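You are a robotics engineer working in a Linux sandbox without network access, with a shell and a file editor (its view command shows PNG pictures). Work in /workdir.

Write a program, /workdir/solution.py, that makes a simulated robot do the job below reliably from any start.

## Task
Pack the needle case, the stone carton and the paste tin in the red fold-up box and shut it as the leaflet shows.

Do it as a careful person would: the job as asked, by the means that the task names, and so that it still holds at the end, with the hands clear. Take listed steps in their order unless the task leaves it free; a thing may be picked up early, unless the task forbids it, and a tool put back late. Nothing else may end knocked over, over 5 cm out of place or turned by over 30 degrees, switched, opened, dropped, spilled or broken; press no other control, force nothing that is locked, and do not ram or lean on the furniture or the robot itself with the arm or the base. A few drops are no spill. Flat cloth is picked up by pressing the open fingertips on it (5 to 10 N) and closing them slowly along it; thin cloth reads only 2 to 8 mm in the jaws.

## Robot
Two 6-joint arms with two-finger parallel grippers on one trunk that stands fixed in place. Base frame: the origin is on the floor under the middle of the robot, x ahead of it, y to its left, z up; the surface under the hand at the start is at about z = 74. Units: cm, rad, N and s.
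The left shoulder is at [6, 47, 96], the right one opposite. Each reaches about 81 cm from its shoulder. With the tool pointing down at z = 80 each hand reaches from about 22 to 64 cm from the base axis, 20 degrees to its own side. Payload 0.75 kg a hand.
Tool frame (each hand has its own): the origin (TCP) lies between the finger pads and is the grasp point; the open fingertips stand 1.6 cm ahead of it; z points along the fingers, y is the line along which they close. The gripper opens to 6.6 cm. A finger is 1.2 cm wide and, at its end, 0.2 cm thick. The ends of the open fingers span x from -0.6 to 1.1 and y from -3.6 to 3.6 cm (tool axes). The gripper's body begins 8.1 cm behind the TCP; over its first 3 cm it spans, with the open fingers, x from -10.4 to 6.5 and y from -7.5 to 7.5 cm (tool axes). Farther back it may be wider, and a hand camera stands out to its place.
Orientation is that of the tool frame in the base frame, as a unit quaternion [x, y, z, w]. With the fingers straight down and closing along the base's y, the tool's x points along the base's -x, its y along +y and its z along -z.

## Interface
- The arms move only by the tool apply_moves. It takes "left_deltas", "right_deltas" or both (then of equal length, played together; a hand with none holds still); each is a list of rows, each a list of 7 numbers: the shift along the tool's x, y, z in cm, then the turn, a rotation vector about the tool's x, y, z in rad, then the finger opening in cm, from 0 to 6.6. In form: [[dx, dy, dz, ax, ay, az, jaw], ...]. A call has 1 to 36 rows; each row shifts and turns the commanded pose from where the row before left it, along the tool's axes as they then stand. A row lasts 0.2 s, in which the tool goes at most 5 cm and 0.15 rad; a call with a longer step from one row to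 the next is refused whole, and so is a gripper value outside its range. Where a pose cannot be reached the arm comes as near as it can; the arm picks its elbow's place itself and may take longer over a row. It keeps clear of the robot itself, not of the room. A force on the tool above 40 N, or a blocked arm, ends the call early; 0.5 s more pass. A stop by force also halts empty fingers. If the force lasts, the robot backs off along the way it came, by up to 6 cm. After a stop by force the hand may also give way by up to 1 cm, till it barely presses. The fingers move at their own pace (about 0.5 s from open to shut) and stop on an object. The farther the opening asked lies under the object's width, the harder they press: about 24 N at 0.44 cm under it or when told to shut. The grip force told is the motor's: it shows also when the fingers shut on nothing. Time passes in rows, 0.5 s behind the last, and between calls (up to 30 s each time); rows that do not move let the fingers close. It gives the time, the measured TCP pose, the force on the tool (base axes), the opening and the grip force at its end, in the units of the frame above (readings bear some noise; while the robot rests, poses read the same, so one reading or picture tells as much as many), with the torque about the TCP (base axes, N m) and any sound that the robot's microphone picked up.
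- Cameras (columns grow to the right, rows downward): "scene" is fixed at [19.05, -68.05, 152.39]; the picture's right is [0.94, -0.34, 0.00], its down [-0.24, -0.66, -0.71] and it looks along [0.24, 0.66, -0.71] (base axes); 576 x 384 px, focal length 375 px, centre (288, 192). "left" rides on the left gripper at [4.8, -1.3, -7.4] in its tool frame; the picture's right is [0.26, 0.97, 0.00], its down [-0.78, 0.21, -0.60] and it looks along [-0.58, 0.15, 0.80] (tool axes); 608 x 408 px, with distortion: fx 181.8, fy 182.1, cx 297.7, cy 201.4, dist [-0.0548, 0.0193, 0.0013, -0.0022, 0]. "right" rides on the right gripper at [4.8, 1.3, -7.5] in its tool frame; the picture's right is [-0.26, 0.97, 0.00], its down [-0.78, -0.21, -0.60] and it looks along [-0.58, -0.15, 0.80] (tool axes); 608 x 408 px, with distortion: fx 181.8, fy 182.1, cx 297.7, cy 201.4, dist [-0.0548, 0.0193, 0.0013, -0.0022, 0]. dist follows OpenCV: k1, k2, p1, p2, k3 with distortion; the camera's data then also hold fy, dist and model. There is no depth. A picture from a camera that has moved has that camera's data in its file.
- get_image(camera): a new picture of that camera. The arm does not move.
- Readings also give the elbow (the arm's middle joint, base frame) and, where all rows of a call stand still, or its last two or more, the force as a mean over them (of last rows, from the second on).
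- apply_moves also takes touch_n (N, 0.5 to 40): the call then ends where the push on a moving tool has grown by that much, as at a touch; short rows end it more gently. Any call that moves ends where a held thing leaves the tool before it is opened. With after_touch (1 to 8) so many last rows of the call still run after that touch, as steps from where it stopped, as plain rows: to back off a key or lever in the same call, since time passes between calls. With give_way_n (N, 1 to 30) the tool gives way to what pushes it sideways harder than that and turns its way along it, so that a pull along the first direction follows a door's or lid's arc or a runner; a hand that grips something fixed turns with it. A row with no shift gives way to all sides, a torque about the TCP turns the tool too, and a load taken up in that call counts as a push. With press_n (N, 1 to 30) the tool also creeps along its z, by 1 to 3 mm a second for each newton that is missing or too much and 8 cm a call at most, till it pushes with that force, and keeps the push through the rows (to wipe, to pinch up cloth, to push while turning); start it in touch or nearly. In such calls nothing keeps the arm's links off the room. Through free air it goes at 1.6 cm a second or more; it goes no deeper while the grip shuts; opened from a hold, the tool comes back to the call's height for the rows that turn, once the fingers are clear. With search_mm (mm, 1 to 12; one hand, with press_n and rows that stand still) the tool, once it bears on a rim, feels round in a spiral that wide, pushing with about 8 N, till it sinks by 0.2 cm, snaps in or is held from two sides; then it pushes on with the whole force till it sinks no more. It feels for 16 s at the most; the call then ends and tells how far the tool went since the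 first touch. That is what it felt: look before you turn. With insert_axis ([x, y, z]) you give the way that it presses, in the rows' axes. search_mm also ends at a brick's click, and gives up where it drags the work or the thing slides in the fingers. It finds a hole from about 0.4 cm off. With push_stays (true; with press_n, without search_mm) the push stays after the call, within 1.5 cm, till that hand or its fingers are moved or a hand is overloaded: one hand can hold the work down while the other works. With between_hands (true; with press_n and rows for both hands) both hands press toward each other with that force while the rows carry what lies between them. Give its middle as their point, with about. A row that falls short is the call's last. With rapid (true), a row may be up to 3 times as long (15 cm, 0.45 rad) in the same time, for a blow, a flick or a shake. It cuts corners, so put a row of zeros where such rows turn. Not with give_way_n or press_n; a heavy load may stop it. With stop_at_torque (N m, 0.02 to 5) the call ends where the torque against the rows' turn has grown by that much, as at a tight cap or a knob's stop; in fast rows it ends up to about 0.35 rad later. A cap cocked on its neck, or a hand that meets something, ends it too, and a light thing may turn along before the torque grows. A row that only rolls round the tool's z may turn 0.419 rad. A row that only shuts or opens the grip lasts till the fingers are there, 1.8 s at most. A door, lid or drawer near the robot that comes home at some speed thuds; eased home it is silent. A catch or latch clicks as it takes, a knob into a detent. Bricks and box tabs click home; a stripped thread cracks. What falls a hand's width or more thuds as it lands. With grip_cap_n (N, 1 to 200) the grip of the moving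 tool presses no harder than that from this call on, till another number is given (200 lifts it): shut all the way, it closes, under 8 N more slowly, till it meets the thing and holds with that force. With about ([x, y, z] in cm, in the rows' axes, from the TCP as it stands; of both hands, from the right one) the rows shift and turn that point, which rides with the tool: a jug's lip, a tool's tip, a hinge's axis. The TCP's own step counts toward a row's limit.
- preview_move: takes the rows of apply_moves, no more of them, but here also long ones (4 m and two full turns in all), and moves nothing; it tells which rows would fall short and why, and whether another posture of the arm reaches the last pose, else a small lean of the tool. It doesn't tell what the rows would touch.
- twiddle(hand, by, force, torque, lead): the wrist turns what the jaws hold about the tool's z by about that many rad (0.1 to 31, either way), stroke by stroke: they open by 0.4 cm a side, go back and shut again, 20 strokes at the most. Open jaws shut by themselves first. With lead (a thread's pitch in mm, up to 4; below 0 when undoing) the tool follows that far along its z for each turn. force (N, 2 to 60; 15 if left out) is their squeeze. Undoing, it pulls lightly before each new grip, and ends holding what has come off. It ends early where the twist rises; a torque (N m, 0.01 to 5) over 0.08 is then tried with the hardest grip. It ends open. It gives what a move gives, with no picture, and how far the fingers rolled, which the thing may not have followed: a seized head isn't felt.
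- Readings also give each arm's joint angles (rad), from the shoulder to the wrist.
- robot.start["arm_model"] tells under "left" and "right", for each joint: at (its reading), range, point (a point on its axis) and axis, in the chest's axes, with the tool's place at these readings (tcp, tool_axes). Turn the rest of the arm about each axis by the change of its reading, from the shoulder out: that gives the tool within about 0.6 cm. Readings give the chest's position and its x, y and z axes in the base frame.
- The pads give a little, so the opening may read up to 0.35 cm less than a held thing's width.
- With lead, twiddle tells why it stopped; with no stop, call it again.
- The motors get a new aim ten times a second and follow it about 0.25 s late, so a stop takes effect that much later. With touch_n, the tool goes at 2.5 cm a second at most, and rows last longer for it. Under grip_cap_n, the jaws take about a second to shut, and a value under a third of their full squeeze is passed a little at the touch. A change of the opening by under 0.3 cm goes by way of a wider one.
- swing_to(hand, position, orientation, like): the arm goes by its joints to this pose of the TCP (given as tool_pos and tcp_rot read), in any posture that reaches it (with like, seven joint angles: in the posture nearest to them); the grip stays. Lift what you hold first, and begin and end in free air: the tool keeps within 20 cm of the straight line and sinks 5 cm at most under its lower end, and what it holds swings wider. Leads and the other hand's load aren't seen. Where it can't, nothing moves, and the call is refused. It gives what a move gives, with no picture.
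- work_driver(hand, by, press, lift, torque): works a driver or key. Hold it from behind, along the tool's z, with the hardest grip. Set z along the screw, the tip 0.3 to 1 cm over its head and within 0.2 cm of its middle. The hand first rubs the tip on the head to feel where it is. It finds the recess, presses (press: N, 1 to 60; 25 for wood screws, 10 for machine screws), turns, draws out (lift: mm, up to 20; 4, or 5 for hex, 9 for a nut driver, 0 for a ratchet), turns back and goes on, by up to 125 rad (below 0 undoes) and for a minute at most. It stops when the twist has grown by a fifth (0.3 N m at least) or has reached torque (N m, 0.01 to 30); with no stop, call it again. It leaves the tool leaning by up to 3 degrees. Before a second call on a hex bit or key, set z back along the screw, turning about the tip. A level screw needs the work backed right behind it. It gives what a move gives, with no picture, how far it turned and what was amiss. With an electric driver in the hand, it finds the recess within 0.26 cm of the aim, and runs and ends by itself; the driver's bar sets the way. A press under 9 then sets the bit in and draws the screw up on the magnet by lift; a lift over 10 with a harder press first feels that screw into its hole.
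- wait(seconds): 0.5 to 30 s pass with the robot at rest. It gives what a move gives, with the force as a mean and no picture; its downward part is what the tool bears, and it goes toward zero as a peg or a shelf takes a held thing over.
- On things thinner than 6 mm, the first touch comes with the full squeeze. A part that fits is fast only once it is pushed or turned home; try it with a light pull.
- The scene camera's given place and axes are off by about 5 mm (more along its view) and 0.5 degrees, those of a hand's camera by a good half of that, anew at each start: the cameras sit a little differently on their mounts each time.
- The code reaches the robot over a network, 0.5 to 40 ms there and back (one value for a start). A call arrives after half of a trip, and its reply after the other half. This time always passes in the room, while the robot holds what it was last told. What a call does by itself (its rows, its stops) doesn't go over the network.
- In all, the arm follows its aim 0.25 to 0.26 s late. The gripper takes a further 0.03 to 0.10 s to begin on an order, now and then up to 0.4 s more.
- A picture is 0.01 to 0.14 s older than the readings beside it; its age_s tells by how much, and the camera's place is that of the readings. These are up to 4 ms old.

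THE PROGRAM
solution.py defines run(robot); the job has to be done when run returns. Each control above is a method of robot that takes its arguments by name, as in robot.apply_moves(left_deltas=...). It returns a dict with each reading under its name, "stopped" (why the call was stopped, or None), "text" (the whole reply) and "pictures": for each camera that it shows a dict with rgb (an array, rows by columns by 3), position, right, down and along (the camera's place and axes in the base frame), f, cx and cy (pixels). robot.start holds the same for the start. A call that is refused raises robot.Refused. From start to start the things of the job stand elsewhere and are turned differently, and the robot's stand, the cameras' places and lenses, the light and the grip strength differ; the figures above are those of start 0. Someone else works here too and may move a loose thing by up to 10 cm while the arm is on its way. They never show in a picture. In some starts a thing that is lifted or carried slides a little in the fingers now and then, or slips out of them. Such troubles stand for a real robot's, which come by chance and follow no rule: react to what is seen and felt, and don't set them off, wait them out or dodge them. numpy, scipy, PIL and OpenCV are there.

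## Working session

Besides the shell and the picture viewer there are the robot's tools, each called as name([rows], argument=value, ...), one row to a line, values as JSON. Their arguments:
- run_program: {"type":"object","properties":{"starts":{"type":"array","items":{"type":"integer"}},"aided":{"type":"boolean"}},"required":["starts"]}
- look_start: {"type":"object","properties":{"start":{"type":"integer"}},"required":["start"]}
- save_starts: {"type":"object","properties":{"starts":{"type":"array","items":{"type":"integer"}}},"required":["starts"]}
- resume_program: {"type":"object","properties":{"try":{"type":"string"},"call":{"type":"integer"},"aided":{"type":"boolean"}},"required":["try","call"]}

Start 0 reads:
t: 0.0
left_tool_pos: [36.66, 24.96, 107.66]
left_tcp_rot: [0.0, 1.0, 0.004, -0.004]
left_wrist_force: [1.0, 0.5, -0.6]
left_moment: [0.03, -0.03, 0.01]
left_grip_width: 6.6
left_finger_force: 0.1
left_joint angles: [0.623, 0.07, 0.0, 1.429, 0.0, 1.653, 0.623]
left_elbow: [12.5, 42.29, 125.49]
right_tool_pos: [33.66, -10.99, 104.13]
right_tcp_rot: [-0.002, 1.0, -0.005, -0.004]
right_wrist_force: [-0.9, -0.4, -0.9]
right_moment: [-0.01, -0.02, -0.01]
right_grip_width: 6.6
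right_finger_force: 0.1
right_joint angles: [0.916, 0.344, 0.0, 1.164, -0.002, 1.646, 0.913]
right_elbow: [15.59, -34.51, 122.21]
chest position: [0.02, -0.01, 96.0]
chest axes: [[1.0, 0.0004, 0.0], [-0.0004, 1.0, 0.0], [0.0, 0.0, 1.0]]
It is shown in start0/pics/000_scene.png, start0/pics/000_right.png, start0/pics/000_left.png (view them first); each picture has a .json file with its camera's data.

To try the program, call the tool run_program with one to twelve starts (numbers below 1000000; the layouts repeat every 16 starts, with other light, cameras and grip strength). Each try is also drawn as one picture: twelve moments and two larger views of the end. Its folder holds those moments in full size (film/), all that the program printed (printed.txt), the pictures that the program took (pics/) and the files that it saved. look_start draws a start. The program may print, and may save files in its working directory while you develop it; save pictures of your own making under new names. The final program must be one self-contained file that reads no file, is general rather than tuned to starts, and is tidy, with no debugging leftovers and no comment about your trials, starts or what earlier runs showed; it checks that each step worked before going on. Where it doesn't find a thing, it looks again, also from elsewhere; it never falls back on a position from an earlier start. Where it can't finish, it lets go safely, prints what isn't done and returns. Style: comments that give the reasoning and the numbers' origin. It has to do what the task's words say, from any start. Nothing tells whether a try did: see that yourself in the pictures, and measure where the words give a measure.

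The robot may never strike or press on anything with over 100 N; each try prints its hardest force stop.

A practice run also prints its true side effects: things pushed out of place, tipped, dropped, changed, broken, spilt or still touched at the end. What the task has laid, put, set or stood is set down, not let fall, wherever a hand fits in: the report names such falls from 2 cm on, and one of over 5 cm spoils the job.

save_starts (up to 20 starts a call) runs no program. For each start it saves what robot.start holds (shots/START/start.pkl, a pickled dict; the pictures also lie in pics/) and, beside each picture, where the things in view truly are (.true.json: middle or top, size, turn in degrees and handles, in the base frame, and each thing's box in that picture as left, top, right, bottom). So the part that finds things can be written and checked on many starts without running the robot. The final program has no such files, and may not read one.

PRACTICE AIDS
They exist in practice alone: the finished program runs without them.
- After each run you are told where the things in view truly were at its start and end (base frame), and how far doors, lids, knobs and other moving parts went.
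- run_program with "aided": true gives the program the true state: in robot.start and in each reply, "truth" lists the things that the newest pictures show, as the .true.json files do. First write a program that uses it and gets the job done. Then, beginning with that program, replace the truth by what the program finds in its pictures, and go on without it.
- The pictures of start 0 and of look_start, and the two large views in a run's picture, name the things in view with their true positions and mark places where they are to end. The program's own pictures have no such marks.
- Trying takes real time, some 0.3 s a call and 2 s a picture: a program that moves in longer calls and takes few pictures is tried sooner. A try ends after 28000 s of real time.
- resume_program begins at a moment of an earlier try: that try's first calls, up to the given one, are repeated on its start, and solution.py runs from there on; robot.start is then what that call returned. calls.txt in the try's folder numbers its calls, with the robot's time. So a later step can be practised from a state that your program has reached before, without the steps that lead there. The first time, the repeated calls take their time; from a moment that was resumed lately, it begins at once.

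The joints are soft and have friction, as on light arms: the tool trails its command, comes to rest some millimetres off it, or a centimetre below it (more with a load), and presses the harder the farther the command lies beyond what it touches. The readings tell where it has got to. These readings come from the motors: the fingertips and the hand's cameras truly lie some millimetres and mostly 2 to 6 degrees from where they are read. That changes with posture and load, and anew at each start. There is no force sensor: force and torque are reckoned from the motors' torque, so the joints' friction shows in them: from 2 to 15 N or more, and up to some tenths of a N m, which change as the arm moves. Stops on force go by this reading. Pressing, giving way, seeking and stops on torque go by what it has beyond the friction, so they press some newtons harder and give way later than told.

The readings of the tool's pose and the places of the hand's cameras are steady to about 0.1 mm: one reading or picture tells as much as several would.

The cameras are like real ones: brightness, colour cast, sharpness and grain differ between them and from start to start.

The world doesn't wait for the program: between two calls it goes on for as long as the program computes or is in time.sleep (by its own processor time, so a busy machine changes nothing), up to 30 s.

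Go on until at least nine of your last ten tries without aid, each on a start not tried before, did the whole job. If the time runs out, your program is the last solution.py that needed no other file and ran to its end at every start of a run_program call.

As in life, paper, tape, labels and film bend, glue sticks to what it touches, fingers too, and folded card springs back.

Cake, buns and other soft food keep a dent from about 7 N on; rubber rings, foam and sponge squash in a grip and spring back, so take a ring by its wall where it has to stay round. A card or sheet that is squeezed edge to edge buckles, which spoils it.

```bash
cd /workdir; ls -laR . | head -50; cat start0/pics/*.json; nproc; free -g; python3 -c "import cv2, scipy, numpy; print(cv2.__version__, scipy.__version__, numpy.__version__)"; pip list 2>/dev/null
```

```text
.:
total 16
drwxr-xr-x  4 agent agent 4096 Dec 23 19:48 .
drwxr-xr-x 22 root  root  4096 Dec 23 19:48 ..
drwxr-xr-x  2 agent agent 4096 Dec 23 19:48 pics
drwxr-xr-x  3 agent agent 4096 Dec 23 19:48 start0

./pics:
total 8
drwxr-xr-x 2 agent agent 4096 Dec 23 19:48 .
drwxr-xr-x 4 agent agent 4096 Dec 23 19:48 ..

./start0:
total 12
drwxr-xr-x 3 agent agent 4096 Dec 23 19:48 .
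drwxr-xr-x 4 agent agent 4096 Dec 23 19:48 ..
drwxr-xr-x 2 agent agent 4096 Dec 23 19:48 pics

./start0/pics:
total 976
drwxr-xr-x 2 agent agent   4096 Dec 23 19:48 .
drwxr-xr-x 3 agent agent   4096 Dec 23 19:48 ..
-rw-r--r-- 1 agent agent    275 Jan  1  1970 000_left.json
-rw-r--r-- 1 agent agent 309407 Jan  1  1970 000_left.png
-rw-r--r-- 1 agent agent    276 Jan  1  1970 000_right.json
-rw-r--r-- 1 agent agent 338662 Jan  1  1970 000_right.png
-rw-r--r-- 1 agent agent    196 Jan  1  1970 000_scene.json
-rw-r--r-- 1 agent agent 324401 Jan  1  1970 000_scene.png
{"position": [31.83, 23.69, 115.13], "right": [-0.2565, 0.9665, 0.0081], "down": [0.7804, 0.2021, 0.5918], "along": [0.5703, 0.1581, -0.8061], "f": 181.8, "cx": 297.7, "cy": 201.4, "fy": 182.1, "dist": [-0.0548, 0.0193, 0.0013, -0.0022, 0], "model": "radial", "age_s": 0.113}{"position": [28.9, -9.52, 111.58], "right": [0.2527, 0.9675, -0.0129], "down": [0.7799, -0.1957, 0.5945], "along": [0.5726, -0.1603, -0.8039], "f": 181.8, "cx": 297.7, "cy": 201.4, "fy": 182.1, "dist": [-0.0548, 0.0193, 0.0013, -0.0022, 0], "model": "radial", "age_s": 0.127}{"position": [19.05, -68.05, 152.39], "right": [0.9386, -0.345, 0.0], "down": [-0.2441, -0.6641, -0.7067], "along": [0.2438, 0.6633, -0.7075], "f": 374.8, "cx": 288.0, "cy": 192.0, "age_s": 0.114}2
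               total        used        free      shared  buff/cache   available
Mem:               3           0           3           0           0           3
Swap:              0           0           0
4.12.0 1.16.1 2.3.5
```

View /workdir/start0/pics/000_scene.png

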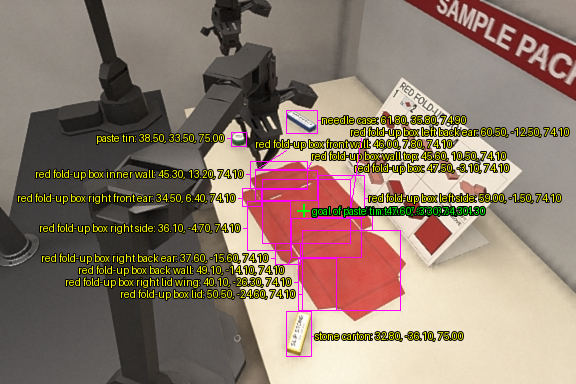

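View /workdir/start0/pics/000_right.png

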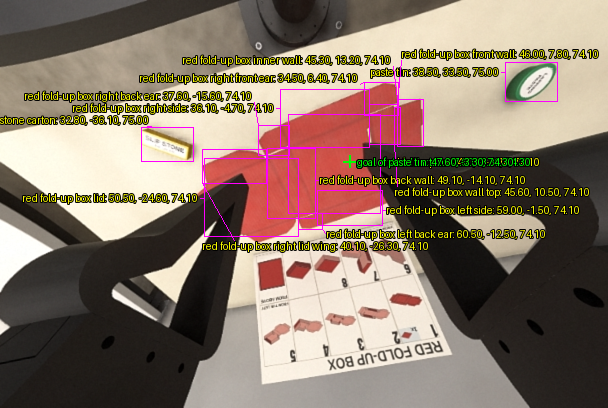

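View /workdir/start0/pics/000_left.png

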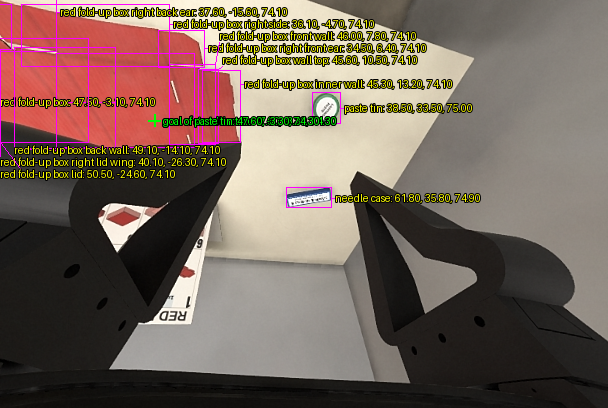

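save_starts(starts=[0,1,2,3,4,5,6,7,8,9,10,11,12,13,14,15])

```text
shots/0: start.pkl, pics/000_scene.true.json, pics/000_right.true.json, pics/000_left.true.json
shots/1: start.pkl, pics/000_scene.true.json, pics/000_right.true.json, pics/000_left.true.json
shots/2: start.pkl, pics/000_scene.true.json, pics/000_right.true.json, pics/000_left.true.json
shots/3: start.pkl, pics/000_scene.true.json, pics/000_right.true.json, pics/000_left.true.json
shots/4: start.pkl, pics/000_scene.true.json, pics/000_right.true.json, pics/000_left.true.json
shots/5: start.pkl, pics/000_scene.true.json, pics/000_right.true.json, pics/000_left.true.json
shots/6: start.pkl, pics/000_scene.true.json, pics/000_right.true.json, pics/000_left.true.json
shots/7: start.pkl, pics/000_scene.true.json, pics/000_right.true.json, pics/000_left.true.json
shots/8: start.pkl, pics/000_scene.true.json, pics/000_right.true.json, pics/000_left.true.json
shots/9: start.pkl, pics/000_scene.true.json, pics/000_right.true.json, pics/000_left.true.json
shots/10: start.pkl, pics/000_scene.true.json, pics/000_right.true.json, pics/000_left.true.json
shots/11: start.pkl, pics/000_scene.true.json, pics/000_right.true.json, pics/000_left.true.json
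shots/12: start.pkl, pics/000_scene.true.json, pics/000_right.true.json, pics/000_left.true.json
shots/13: start.pkl, pics/000_scene.true.json, pics/000_right.true.json, pics/000_left.true.json
shots/14: start.pkl, pics/000_scene.true.json, pics/000_right.true.json, pics/000_left.true.json
shots/15: start.pkl, pics/000_scene.true.json, pics/000_right.true.json, pics/000_left.true.json
```

```bash
cd /workdir; ls shots/0 shots/0/pics; python3 - <<'E'
import pickle, json
s=pickle.load(open('shots/0/start.pkl','rb'))
for k,v in s.items():
    if k=='pictures':
        for c,p in v.items(): print(c,{kk:(vv if kk!='rgb' else vv.shape) for kk,vv in p.items()})
    else: print(k,':',v)
for c in ['scene','left','right']:
    print(open(f'shots/0/pics/000_{c}.true.json').read())
E
```

```text
shots/0:
pics
start.pkl

shots/0/pics:
000_left.json
000_left.png
000_left.true.json
000_right.json
000_right.png
000_right.true.json
000_scene.json
000_scene.png
000_scene.true.json
stopped : None
text : t: 0.0
left_tool_pos: [36.66, 24.96, 107.66]
left_tcp_rot: [0.0, 1.0, 0.004, -0.004]
left_wrist_force: [1.0, 0.5, -0.6]
left_moment: [0.03, -0.03, 0.01]
left_grip_width: 6.6
left_finger_force: 0.1
left_joint angles: [0.623, 0.07, 0.0, 1.429, 0.0, 1.653, 0.623]
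left_elbow: [12.5, 42.29, 125.49]
right_tool_pos: [33.66, -10.99, 104.13]
right_tcp_rot: [-0.002, 1.0, -0.005, -0.004]
right_wrist_force: [-0.9, -0.4, -0.9]
right_moment: [-0.01, -0.02, -0.01]
right_grip_width: 6.6
right_finger_force: 0.1
right_joint angles: [0.916, 0.344, 0.0, 1.164, -0.002, 1.646, 0.913]
right_elbow: [15.59, -34.51, 122.21]
chest position: [0.02, -0.01, 96.0]
chest axes: [[1.0, 0.0004, 0.0], [-0.0004, 1.0, 0.0], [0.0, 0.0, 1.0]]
t : 0.0
left_tool_pos : [36.66, 24.96, 107.66]
left_tcp_rot : [0.0, 1.0, 0.004, -0.004]
left_wrist_force : [1.0, 0.5, -0.6]
left_moment : [0.03, -0.03, 0.01]
left_grip_width : 6.6
left_finger_force : 0.1
left_joint angles : [0.623, 0.07, 0.0, 1.429, 0.0, 1.653, 0.623]
left_elbow : [12.5, 42.29, 125.49]
right_tool_pos : [33.66, -10.99, 104.13]
right_tcp_rot : [-0.002, 1.0, -0.005, -0.004]
right_wrist_force : [-0.9, -0.4, -0.9]
right_moment : [-0.01, -0.02, -0.01]
right_grip_width : 6.6
right_finger_force : 0.1
right_joint angles : [0.916, 0.344, 0.0, 1.164, -0.002, 1.646, 0.913]
right_elbow : [15.59, -34.51, 122.21]
chest position : [0.02, -0.01, 96.0]
chest axes : [[1.0, 0.0004, 0.0], [-0.0004, 1.0, 0.0], [0.0, 0.0, 1.0]]
scene {'position': array([ 19.05, -68.05, 152.39]), 'right': array([ 0.9386, -0.345 ,  0.    ]), 'down': array([-0.2441, -0.6641, -0.7067]), 'along': array([ 0.2438,  0.6633, -0.7075]), 'f': 374.8, 'cx': 288.0, 'cy': 192.0, 'age_s': 0.114, 'rgb': (384, 576, 3)}
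right {'position': array([ 28.9 ,  -9.52, 111.58]), 'right': array([ 0.2527,  0.9675, -0.0129]), 'down': array([ 0.7799, -0.1957,  0.5945]), 'along': array([ 0.5726, -0.1603, -0.8039]), 'f': 181.8, 'cx': 297.7, 'cy': 201.4, 'fy': 182.1, 'dist': array([-0.0548,  0.0193,  0.0013, -0.0022,  0.    ]), 'model': 'radial', 'age_s': 0.127, 'rgb': (408, 608, 3)}
left {'position': array([ 31.83,  23.69, 115.13]), 'right': array([-0.2565,  0.9665,  0.0081]), 'down': array([0.7804, 0.2021, 0.5918]), 'along': array([ 0.5703,  0.1581, -0.8061]), 'f': 181.8, 'cx': 297.7, 'cy': 201.4, 'fy': 182.1, 'dist': array([-0.0548,  0.0193,  0.0013, -0.0022,  0.    ]), 'model': 'radial', 'age_s': 0.113, 'rgb': (408, 608, 3)}
arm_model : {'left': {'at': [0.62361, 0.07069, 0.0, 1.4289, 0.0, 1.65335, 0.62273], 'range': [[-3.05433, 3.05433], [-1.81514, 1.22173], [0.0, 0.0], [0.03491, 3.10669], [-3.05433, 3.05433], [-1.8326, 2.19911], [-3.05433, 3.05433]], 'point': [[6.0, 47.0, -4.8], [6.0, 47.0, 0.0], [6.0, 47.0, 0.0], [12.54, 42.29, 29.5], [28.73, 30.64, 30.93], [36.83, 24.82, 31.64], [36.74, 24.89, 21.17]], 'axis': [[0.0, 0.0, -1.0], [0.584, 0.8118, 0.0], [0.0, 0.0, 0.0], [0.584, 0.8118, 0.0], [-0.8097, 0.5825, -0.0711], [0.584, 0.8118, 0.0001], [0.0092, -0.0067, 0.9999]], 'slides': [False, False, False, False, False, False, False], 'tcp': [36.65, 24.95, 11.67], 'tool_axes': [[-1.0, 0.0001, 0.0084], [0.0002, 1.0, 0.0067], [-0.0084, 0.0067, -0.9999]]}, 'right': {'at': [0.9163, 0.34418, 0.0, 1.16448, -0.00122, 1.64619, 0.91263], 'range': [[-3.05433, 3.05433], [-1.81514, 1.22173], [0.0, 0.0], [0.03491, 3.10669], [-3.05433, 3.05433], [-1.8326, 2.19911], [-3.05433, 3.05433]], 'point': [[6.0, -47.0, -4.81], [6.0, -47.0, 0.0], [6.0, -47.0, 0.0], [15.58, -34.52, 26.23], [27.73, -18.69, 27.47], [33.81, -10.77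, 28.1], [33.73, -10.89, 17.62]], 'axis': [[0.0, 0.0, 1.0], [-0.7933, 0.6088, 0.0], [0.0, 0.0, 0.0], [-0.7933, 0.6088, 0.0], [0.6077, 0.7918, 0.0622], [-0.7933, 0.6089, -0.0012], [-0.0071, -0.0112, -0.9999]], 'slides': [False, False, False, False, False, False, False], 'tcp': [33.67, -10.99, 8.12], 'tool_axes': [[-1.0, -0.0026, 0.0063], [-0.0027, 0.9999, -0.0112], [-0.0063, -0.0112, -0.9999]]}}
{"time_s": 0.0, "things": [{"name": "needle case", "centre": [61.8, 35.8, 74.9], "size": [12.5, 3.4, 1.9], "yaw": -69.0, "tilt": 0, "foot_top_z": [74.0, 75.9], "box": [286, 110, 317, 133]}, {"name": "red fold-up box inside", "top": [47.6, -3.3, 74.3], "size": [15.6, 13.6], "yaw": -172.0}, {"name": "stone carton", "centre": [32.8, -36.1, 75.0], "size": [8.5, 3.0, 2.0], "yaw": 52.0, "tilt": 0, "foot_top_z": [74.0, 76.0], "box": [286, 311, 311, 356]}, {"name": "paste tin", "centre": [38.5, 33.5, 75.0], "size": [5.4, 5.4, 2.0], "yaw": -27.0, "tilt": 0, "foot_top_z": [74.0, 76.0], "box": [231, 132, 246, 146]}, {"name": "red fold-up box", "centre": [47.5, -3.1, 74.1], "size": [18.3, 17.3, 0.3], "yaw": -172.0, "tilt": 0, "foot_top_z": [74.0, 74.3], "box": [262, 179, 350, 243]}, {"name": "red fold-up box right side", "centre": [36.1, -4.7, 74.1], "moves": "turns", "axis": [-0.14, 0.99, 0.0], "pivot": [38.5, -4.4, 74.1], "now": 0.0, "shut_open": [90.0, 0.0], "box": [247, 201, 290, 250]}, {"name": "red fold-up box right back ear", "centre": [37.6, -15.6, 74.1], "handles": [[38.3, -17.6, 74.1]], "moves": "turns", "axis": [-0.99, -0.14, 0.0], "pivot": [37.2, -13.0, 74.1], "now": 0.0, "shut_open": [90.0, 0.0], "box": [275, 243, 300, 264]}, {"name": "red fold-up box back wall", "centre": [49.1, -14.1, 74.1], "moves": "turns", "axis": [-0.99, -0.14, 0.0], "pivot": [48.7, -11.7, 74.1], "now": -0.0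, "shut_open": [90.0, 0.0], "box": [291, 218, 361, 257]}, {"name": "red fold-up box right lid wing", "centre": [40.1, -26.3, 74.1], "handles": [[38.9, -27.6, 74.1]], "moves": "turns", "axis": [-0.14, 0.99, 0.0], "pivot": [41.9, -25.8, 74.1], "now": 0.0, "shut_open": [90.0, 0.0], "box": [298, 258, 336, 310]}, {"name": "red fold-up box right front ear", "centre": [34.5, 6.4, 74.1], "handles": [[34.7, 8.7, 74.1]], "moves": "turns", "axis": [0.99, 0.14, 0.0], "pivot": [34.9, 3.5, 74.1], "now": -0.0, "shut_open": [90.0, 0.0], "box": [242, 188, 261, 206]}, {"name": "red fold-up box inner wall", "centre": [45.3, 13.2, 74.1], "handles": [[45.0, 14.8, 74.1]], "moves": "turns", "axis": [0.99, 0.14, 0.0], "pivot": [45.6, 10.9, 74.1], "now": 0.0, "shut_open": [90.0, 0.0], "box": [250, 161, 307, 188]}, {"name": "red fold-up box wall top", "centre": [45.6, 10.5, 74.1], "moves": "turns", "axis": [0.99, 0.14, 0.0], "pivot": [45.7, 10.2, 74.1], "now": -0.0, "shut_open": [90.0, 0.0], "box": [255, 169, 307, 189]}, {"name": "red fold-up box lid", "centre": [50.5, -24.6, 74.1], "moves": "turns", "axis": [-0.99, -0.14, 0.0], "pivot": [49.4, -16.5, 74.1], "now": 0.0, "shut_open": [90.0, 0.0], "box": [302, 230, 400, 310]}, {"name": "red fold-up box front wall", "centre": [46.0, 7.8, 74.1], "moves": "turns", "axis": [0.99, 0.14, 0.0], "pivot": [46.3, 5.4, 74.1], "now": -0.0, "shut_open": [90.0, 0.0], "box": [255, 170, 317, 200]}, {"name": "red fold-up box left back ear", "centre": [60.5, -12.5, 74.1], "handles": [[59.8, -14.6, 74.1]], "moves": "turns", "axis": [-0.99, -0.14, 0.0], "pivot": [60.2, -9.8, 74.1], "now": 0.0, "shut_open": [90.0, 0.0], "box": [350, 211, 372, 230]}, {"name": "red fold-up box left side", "centre": [59.0, -1.5, 74.1], "moves": "turns", "axis": [0.14, -0.99, 0.0], "pivot":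 [56.6, -1.9, 74.1], "now": 0.0, "shut_open": [90.0, 0.0], "box": [318, 175, 364, 217]}]}
{"time_s": 0.0, "things": [{"name": "needle case", "centre": [61.8, 35.8, 74.9], "size": [12.5, 3.4, 1.9], "yaw": -69.0, "tilt": 0, "foot_top_z": [74.0, 75.9], "box": [286, 187, 331, 207]}, {"name": "red fold-up box inside", "top": [47.6, -3.3, 74.3], "size": [15.6, 13.6], "yaw": -172.0}, {"name": "stone carton", "centre": [32.8, -36.1, 75.0], "size": [8.5, 3.0, 2.0], "yaw": 52.0, "tilt": 0, "foot_top_z": [74.0, 76.0]}, {"name": "paste tin", "centre": [38.5, 33.5, 75.0], "size": [5.4, 5.4, 2.0], "yaw": -27.0, "tilt": 0, "foot_top_z": [74.0, 76.0], "box": [312, 92, 340, 123]}, {"name": "red fold-up box", "centre": [47.5, -3.1, 74.1], "size": [18.3, 17.3, 0.3], "yaw": -172.0, "tilt": 0, "foot_top_z": [74.0, 74.3], "box": [56, 53, 194, 147]}, {"name": "red fold-up box right side", "centre": [36.1, -4.7, 74.1], "moves": "turns", "axis": [-0.14, 0.99, 0.0], "pivot": [38.5, -4.4, 74.1], "now": 0.0, "shut_open": [90.0, 0.0], "box": [21, 4, 169, 66]}, {"name": "red fold-up box right back ear", "centre": [37.6, -15.6, 74.1], "handles": [[38.3, -17.6, 74.1]], "moves": "turns", "axis": [-0.99, -0.14, 0.0], "pivot": [37.2, -13.0, 74.1], "now": 0.0, "shut_open": [90.0, 0.0], "box": [-33, -7, 56, 51]}, {"name": "red fold-up box back wall", "centre": [49.1, -14.1, 74.1], "moves": "turns", "axis": [-0.99, -0.14, 0.0], "pivot": [48.7, -11.7, 74.1], "now": -0.0, "shut_open": [90.0, 0.0], "box": [14, 47, 115, 148]}, {"name": "red fold-up box right lid wing", "centre": [40.1, -26.3, 74.1], "handles": [[38.9, -27.6, 74.1]], "moves": "turns", "axis": [-0.14, 0.99, 0.0], "pivot": [41.9, -25.8, 74.1], "now": 0.0, "shut_open": [90.0, 0.0], "box": [-57, 4, 11, 49]}, {"name": "red fold-up box right front ear",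 "centre": [34.5, 6.4, 74.1], "handles": [[34.7, 8.7, 74.1]], "moves": "turns", "axis": [0.99, 0.14, 0.0], "pivot": [34.9, 3.5, 74.1], "now": -0.0, "shut_open": [90.0, 0.0], "box": [158, 30, 204, 67]}, {"name": "red fold-up box inner wall", "centre": [45.3, 13.2, 74.1], "handles": [[45.0, 14.8, 74.1]], "moves": "turns", "axis": [0.99, 0.14, 0.0], "pivot": [45.6, 10.9, 74.1], "now": 0.0, "shut_open": [90.0, 0.0], "box": [202, 70, 240, 142]}, {"name": "red fold-up box wall top", "centre": [45.6, 10.5, 74.1], "moves": "turns", "axis": [0.99, 0.14, 0.0], "pivot": [45.7, 10.2, 74.1], "now": -0.0, "shut_open": [90.0, 0.0], "box": [198, 69, 218, 143]}, {"name": "red fold-up box lid", "centre": [50.5, -24.6, 74.1], "moves": "turns", "axis": [-0.99, -0.14, 0.0], "pivot": [49.4, -16.5, 74.1], "now": 0.0, "shut_open": [90.0, 0.0], "box": [-48, 38, 88, 142]}, {"name": "red fold-up box front wall", "centre": [46.0, 7.8, 74.1], "moves": "turns", "axis": [0.99, 0.14, 0.0], "pivot": [46.3, 5.4, 74.1], "now": -0.0, "shut_open": [90.0, 0.0], "box": [169, 64, 215, 144]}, {"name": "red fold-up box left back ear", "centre": [60.5, -12.5, 74.1], "handles": [[59.8, -14.6, 74.1]], "moves": "turns", "axis": [-0.99, -0.14, 0.0], "pivot": [60.2, -9.8, 74.1], "now": 0.0, "shut_open": [90.0, 0.0]}, {"name": "red fold-up box left side", "centre": [59.0, -1.5, 74.1], "moves": "turns", "axis": [0.14, -0.99, 0.0], "pivot": [56.6, -1.9, 74.1], "now": 0.0, "shut_open": [90.0, 0.0]}]}
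{"time_s": 0.0, "things": [{"name": "needle case", "centre": [61.8, 35.8, 74.9], "size": [12.5, 3.4, 1.9], "yaw": -69.0, "tilt": 0, "foot_top_z": [74.0, 75.9]}, {"name": "red fold-up box inside", "top": [47.6, -3.3, 74.3], "size": [15.6, 13.6], "yaw": -172.0}, {"name": "stone carton", "centre": [32.8, -36.1, 75.0], "size": [8.5, 3.0, 2.0], "yaw": 52.0, "tilt": 0, "foot_top_z": [74.0, 76.0], "box": [141, 127, 193, 161]}, {"name": "paste tin", "centre": [38.5, 33.5, 75.0], "size": [5.4, 5.4, 2.0], "yaw": -27.0, "tilt": 0, "foot_top_z": [74.0, 76.0], "box": [505, 62, 557, 101]}, {"name": "red fold-up box", "centre": [47.5, -3.1, 74.1], "size": [18.3, 17.3, 0.3], "yaw": -172.0, "tilt": 0, "foot_top_z": [74.0, 74.3], "box": [288, 114, 380, 213]}, {"name": "red fold-up box right side", "centre": [36.1, -4.7, 74.1], "moves": "turns", "axis": [-0.14, 0.99, 0.0], "pivot": [38.5, -4.4, 74.1], "now": 0.0, "shut_open": [90.0, 0.0], "box": [280, 89, 369, 147]}, {"name": "red fold-up box right back ear", "centre": [37.6, -15.6, 74.1], "handles": [[38.3, -17.6, 74.1]], "moves": "turns", "axis": [-0.99, -0.14, 0.0], "pivot": [37.2, -13.0, 74.1], "now": 0.0, "shut_open": [90.0, 0.0], "box": [258, 125, 289, 155]}, {"name": "red fold-up box back wall", "centre": [49.1, -14.1, 74.1], "moves": "turns", "axis": [-0.99, -0.14, 0.0], "pivot": [48.7, -11.7, 74.1], "now": -0.0, "shut_open": [90.0, 0.0], "box": [267, 148, 315, 218]}, {"name": "red fold-up box right lid wing", "centre": [40.1, -26.3, 74.1], "handles": [[38.9, -27.6, 74.1]], "moves": "turns", "axis": [-0.14, 0.99, 0.0], "pivot": [41.9, -25.8, 74.1], "now": 0.0, "shut_open": [90.0, 0.0], "box": [202, 149, 266, 183]}, {"name": "red fold-up box right front ear", "centre": [34.5, 6.4, 74.1], "handles": [[34.7, 8.7, 74.1]], "moves": "turns",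 "axis": [0.99, 0.14, 0.0], "pivot": [34.9, 3.5, 74.1], "now": -0.0, "shut_open": [90.0, 0.0], "box": [364, 82, 398, 115]}, {"name": "red fold-up box inner wall", "centre": [45.3, 13.2, 74.1], "handles": [[45.0, 14.8, 74.1]], "moves": "turns", "axis": [0.99, 0.14, 0.0], "pivot": [45.6, 10.9, 74.1], "now": 0.0, "shut_open": [90.0, 0.0], "box": [397, 99, 423, 146]}, {"name": "red fold-up box wall top", "centre": [45.6, 10.5, 74.1], "moves": "turns", "axis": [0.99, 0.14, 0.0], "pivot": [45.7, 10.2, 74.1], "now": -0.0, "shut_open": [90.0, 0.0], "box": [394, 107, 400, 144]}, {"name": "red fold-up box lid", "centre": [50.5, -24.6, 74.1], "moves": "turns", "axis": [-0.99, -0.14, 0.0], "pivot": [49.4, -16.5, 74.1], "now": 0.0, "shut_open": [90.0, 0.0], "box": [204, 158, 298, 236]}, {"name": "red fold-up box front wall", "centre": [46.0, 7.8, 74.1], "moves": "turns", "axis": [0.99, 0.14, 0.0], "pivot": [46.3, 5.4, 74.1], "now": -0.0, "shut_open": [90.0, 0.0], "box": [369, 104, 397, 144]}, {"name": "red fold-up box left back ear", "centre": [60.5, -12.5, 74.1], "handles": [[59.8, -14.6, 74.1]], "moves": "turns", "axis": [-0.99, -0.14, 0.0], "pivot": [60.2, -9.8, 74.1], "now": 0.0, "shut_open": [90.0, 0.0], "box": [298, 213, 322, 229]}, {"name": "red fold-up box left side", "centre": [59.0, -1.5, 74.1], "moves": "turns", "axis": [0.14, -0.99, 0.0], "pivot": [56.6, -1.9, 74.1], "now": 0.0, "shut_open": [90.0, 0.0], "box": [317, 190, 382, 225]}]}
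```

```bash
cd /workdir; mkdir -p v; python3 - <<'E'
import pickle, json, cv2, numpy as np
ims=[]
for i in range(16):
    s=pickle.load(open(f'shots/{i}/start.pkl','rb'))
    im=s['pictures']['scene']['rgb'][:,:,::-1].copy()
    cv2.putText(im,str(i),(10,30),0,1,(0,255,0),2)
    ims.append(im)
    t=json.load(open(f'shots/{i}/pics/000_scene.true.json'))['things']
    print(i, s['chest position'], s['left_tool_pos'], s['right_tool_pos'], s['pictures']['scene']['position'],s['pictures']['scene']['f'])
    for x in t:
        if 'size' in x: print('    ',x['name'],x.get('centre',x.get('top')),x['size'],x['yaw'])
cv2.imwrite('v/a.png',np.vstack([np.hstack(ims[i:i+3]) for i in (0,3,6)]))
cv2.imwrite('v/b.png',np.vstack([np.hstack(ims[i:i+3]) for i in (7,10,13)]))
s=pickle.load(open(f'shots/0/start.pkl','rb'))
cv2.imwrite('v/s0.png',cv2.resize(s['pictures']['scene']['rgb'][60:384,200:560,::-1],None,fx=4,fy=4,interpolation=cv2.INTER_CUBIC))
cv2.imwrite('v/r0.png',cv2.resize(s['pictures']['right']['rgb'][60:400,180:480,::-1][::-1,::-1],None,fx=4,fy=4,interpolation=cv2.INTER_CUBIC))
E
```

```text
0 [0.02, -0.01, 96.0] [36.66, 24.96, 107.66] [33.66, -10.99, 104.13] [ 19.05 -68.05 152.39] 374.8
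     needle case [61.8, 35.8, 74.9] [12.5, 3.4, 1.9] -69.0
     red fold-up box inside [47.6, -3.3, 74.3] [15.6, 13.6] -172.0
     stone carton [32.8, -36.1, 75.0] [8.5, 3.0, 2.0] 52.0
     paste tin [38.5, 33.5, 75.0] [5.4, 5.4, 2.0] -27.0
     red fold-up box [47.5, -3.1, 74.1] [18.3, 17.3, 0.3] -172.0
1 [-0.01, 0.0, 96.0] [36.58, 20.19, 104.07] [34.65, -7.07, 99.16] [  2.45  37.48 166.84] 436.6
     needle case [48.2, 27.7, 74.9] [12.5, 3.4, 1.9] 79.0
     red fold-up box inside [28.0, 4.1, 74.3] [15.6, 13.6] 174.0
     stone carton [31.1, -41.3, 75.0] [8.5, 3.0, 2.0] 70.0
     paste tin [29.6, 30.1, 75.0] [5.4, 5.4, 2.0] -50.0
     red fold-up box [28.0, 4.3, 74.1] [18.3, 17.3, 0.3] 174.0
2 [0.01, -0.02, 96.03] [40.85, 42.3, 102.74] [35.18, -3.56, 99.28] [  7.89  54.24 163.51] 367.9
     needle case [50.5, 40.1, 74.9] [12.5, 3.4, 1.9] 136.0
     red fold-up box inside [39.8, 12.9, 74.3] [15.6, 13.6] 171.0
     stone carton [33.6, -40.3, 75.0] [8.5, 3.0, 2.0] 153.0
     paste tin [38.2, 39.7, 75.0] [5.4, 5.4, 2.0] -34.0
     red fold-up box [39.8, 13.0, 74.1] [18.3, 17.3, 0.3] 171.0
3 [0.02, 0.02, 95.99] [36.96, 32.71, 98.95] [28.95, -0.97, 103.98] [ 32.92 -74.17 142.69] 443.2
     needle case [58.2, 40.7, 74.9] [12.5, 3.4, 1.9] 146.0
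     red fold-up box inside [40.6, 18.0, 74.3] [15.6, 13.6] -155.0
     stone carton [61.3, -28.6, 75.0] [8.5, 3.0, 2.0] 70.0
     paste tin [27.8, 49.3, 75.0] [5.4, 5.4, 2.0] -165.0
     red fold-up box [40.6, 18.1, 74.1] [18.3, 17.3, 0.3] -155.0
4 [-0.0, -0.0, 95.98] [39.57, 25.29, 102.71] [34.5, -7.78, 98.67] [-52.06 -67.27 208.74] 527.5
     needle case [50.1, 46.8, 74.9] [12.5, 3.4, 1.9] 2.0
     red fold-up box inside [42.5, 5.2, 74.3] [15.6, 13.6] 146.0
     stone carton [42.6, -25.7, 75.0] [8.5, 3.0, 2.0] -170.0
     paste tin [31.7, 26.8, 75.0] [5.4, 5.4, 2.0] -32.0
     red fold-up box [42.6, 5.4, 74.1] [18.3, 17.3, 0.3] 146.0
5 [-0.01, -0.0, 96.0] [40.61, 19.95, 99.16] [33.58, -10.95, 97.81] [ 21.44  24.1  187.94] 330.6
     needle case [39.3, 44.4, 74.9] [12.5, 3.4, 1.9] 49.0
     red fold-up box inside [39.6, -0.2, 74.3] [15.6, 13.6] 165.0
     stone carton [56.5, -36.6, 75.0] [8.5, 3.0, 2.0] -174.0
     paste tin [29.0, 23.5, 75.0] [5.4, 5.4, 2.0] -41.0
     red fold-up box [39.7, 0.0, 74.1] [18.3, 17.3, 0.3] 165.0
6 [0.01, -0.01, 96.0] [41.88, 30.57, 100.97] [28.19, -6.84, 105.95] [ 10.68  10.67 180.71] 446.8
     needle case [48.3, 40.8, 74.9] [12.5, 3.4, 1.9] -31.0
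     red fold-up box inside [43.1, 3.5, 74.3] [15.6, 13.6] -168.0
     stone carton [46.3, -38.0, 75.0] [8.5, 3.0, 2.0] 141.0
     paste tin [36.6, 36.3, 75.0] [5.4, 5.4, 2.0] -40.0
     red fold-up box [43.1, 3.7, 74.1] [18.3, 17.3, 0.3] -168.0
7 [-0.0, -0.0, 96.0] [36.38, 27.32, 100.89] [28.24, -6.52, 94.7] [ 35.38 -80.74 145.76] 365.0
     needle case [55.8, 36.1, 74.9] [12.5, 3.4, 1.9] 55.0
     red fold-up box inside [42.3, 5.7, 74.3] [15.6, 13.6] -168.0
     stone carton [49.1, -45.3, 75.0] [8.5, 3.0, 2.0] 44.0
     paste tin [41.7, 33.9, 75.0] [5.4, 5.4, 2.0] -173.0
     red fold-up box [42.2, 5.9, 74.1] [18.3, 17.3, 0.3] -168.0
8 [0.02, -0.02, 96.0] [33.74, 32.51, 105.26] [35.15, -3.96, 98.08] [  6.42 -44.34 164.99] 423.5
     needle case [31.0, 43.8, 74.9] [12.5, 3.4, 1.9] -97.0
     red fold-up box inside [45.5, 10.3, 74.3] [15.6, 13.6] 180.0
     stone carton [44.4, -32.9, 75.0] [8.5, 3.0, 2.0] -178.0
     paste tin [28.1, 30.7, 75.0] [5.4, 5.4, 2.0] 120.0
     red fold-up box [45.5, 10.5, 74.1] [18.3, 17.3, 0.3] 180.0
9 [-0.0, -0.01, 95.99] [40.96, 31.2, 102.59] [28.11, -7.24, 103.32] [ 11.19 -53.84 165.5 ] 393.9
     needle case [55.4, 38.8, 74.9] [12.5, 3.4, 1.9] 116.0
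     red fold-up box inside [44.0, 9.5, 74.3] [15.6, 13.6] -180.0
     stone carton [51.8, -41.3, 75.0] [8.5, 3.0, 2.0] 166.0
     paste tin [37.2, 41.7, 75.0] [5.4, 5.4, 2.0] -68.0
     red fold-up box [44.0, 9.6, 74.1] [18.3, 17.3, 0.3] -180.0
10 [-0.0, -0.0, 96.0] [37.28, 18.97, 97.51] [28.49, -5.42, 105.05] [-27.31 -95.77 225.03] 527.5
     needle case [59.2, 33.6, 74.9] [12.5, 3.4, 1.9] 170.0
     red fold-up box inside [36.5, 4.6, 74.3] [15.6, 13.6] 159.0
     stone carton [47.3, -48.0, 75.0] [8.5, 3.0, 2.0] -102.0
     paste tin [29.7, 32.2, 75.0] [5.4, 5.4, 2.0] 23.0
     red fold-up box [36.6, 4.8, 74.1] [18.3, 17.3, 0.3] 159.0
11 [0.0, -0.01, 96.0] [35.94, 35.34, 101.98] [35.14, -4.23, 99.65] [ 19.1  -71.79 139.85] 415.5
     needle case [55.8, 33.4, 74.9] [12.5, 3.4, 1.9] 68.0
     red fold-up box inside [37.1, 11.5, 74.3] [15.6, 13.6] 142.0
     stone carton [44.6, -34.3, 75.0] [8.5, 3.0, 2.0] -47.0
     paste tin [35.0, 42.8, 75.0] [5.4, 5.4, 2.0] 132.0
     red fold-up box [37.2, 11.6, 74.1] [18.3, 17.3, 0.3] 142.0
12 [0.0, -0.0, 96.0] [44.06, 27.12, 98.17] [28.62, -4.73, 105.12] [-10.4  -67.42 192.12] 518.3
     needle case [34.1, 28.9, 74.9] [12.5, 3.4, 1.9] 45.0
     red fold-up box inside [45.2, 3.3, 74.3] [15.6, 13.6] -170.0
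     stone carton [39.7, -43.8, 75.0] [8.5, 3.0, 2.0] -6.0
     paste tin [36.2, 40.5, 75.0] [5.4, 5.4, 2.0] -141.0
     red fold-up box [45.2, 3.4, 74.1] [18.3, 17.3, 0.3] -170.0
13 [0.01, 0.0, 96.0] [36.81, 19.86, 104.06] [27.22, -10.1, 106.24] [-29.64 -91.62 170.69] 517.3
     needle case [42.9, 42.9, 74.9] [12.5, 3.4, 1.9] -117.0
     red fold-up box inside [34.3, -4.3, 74.3] [15.6, 13.6] -19.0
     stone carton [28.3, -50.7, 75.0] [8.5, 3.0, 2.0] -93.0
     paste tin [31.7, 38.6, 75.0] [5.4, 5.4, 2.0] -74.0
     red fold-up box [34.2, -4.4, 74.1] [18.3, 17.3, 0.3] -19.0
14 [0.01, -0.01, 96.01] [40.08, 22.7, 99.65] [33.98, -9.89, 97.94] [-23.61  55.5  150.76] 527.5
     needle case [27.2, 36.3, 74.9] [12.5, 3.4, 1.9] 82.0
     red fold-up box inside [37.5, 2.6, 74.3] [15.6, 13.6] -177.0
     stone carton [46.8, -40.1, 75.0] [8.5, 3.0, 2.0] 171.0
     paste tin [49.1, 26.5, 75.0] [5.4, 5.4, 2.0] -112.0
     red fold-up box [37.5, 2.8, 74.1] [18.3, 17.3, 0.3] -177.0
15 [-0.0, 0.0, 96.0] [39.84, 27.17, 100.09] [28.72, -3.08, 100.92] [ 24.88 -59.87 158.58] 388.0
     needle case [65.9, 39.5, 74.9] [12.5, 3.4, 1.9] 152.0
     red fold-up box inside [38.4, 12.2, 74.3] [15.6, 13.6] -170.0
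     stone carton [59.2, -35.2, 75.0] [8.5, 3.0, 2.0] -102.0
     paste tin [40.3, 40.8, 75.0] [5.4, 5.4, 2.0] -91.0
     red fold-up box [38.4, 12.4, 74.1] [18.3, 17.3, 0.3] -170.0
```

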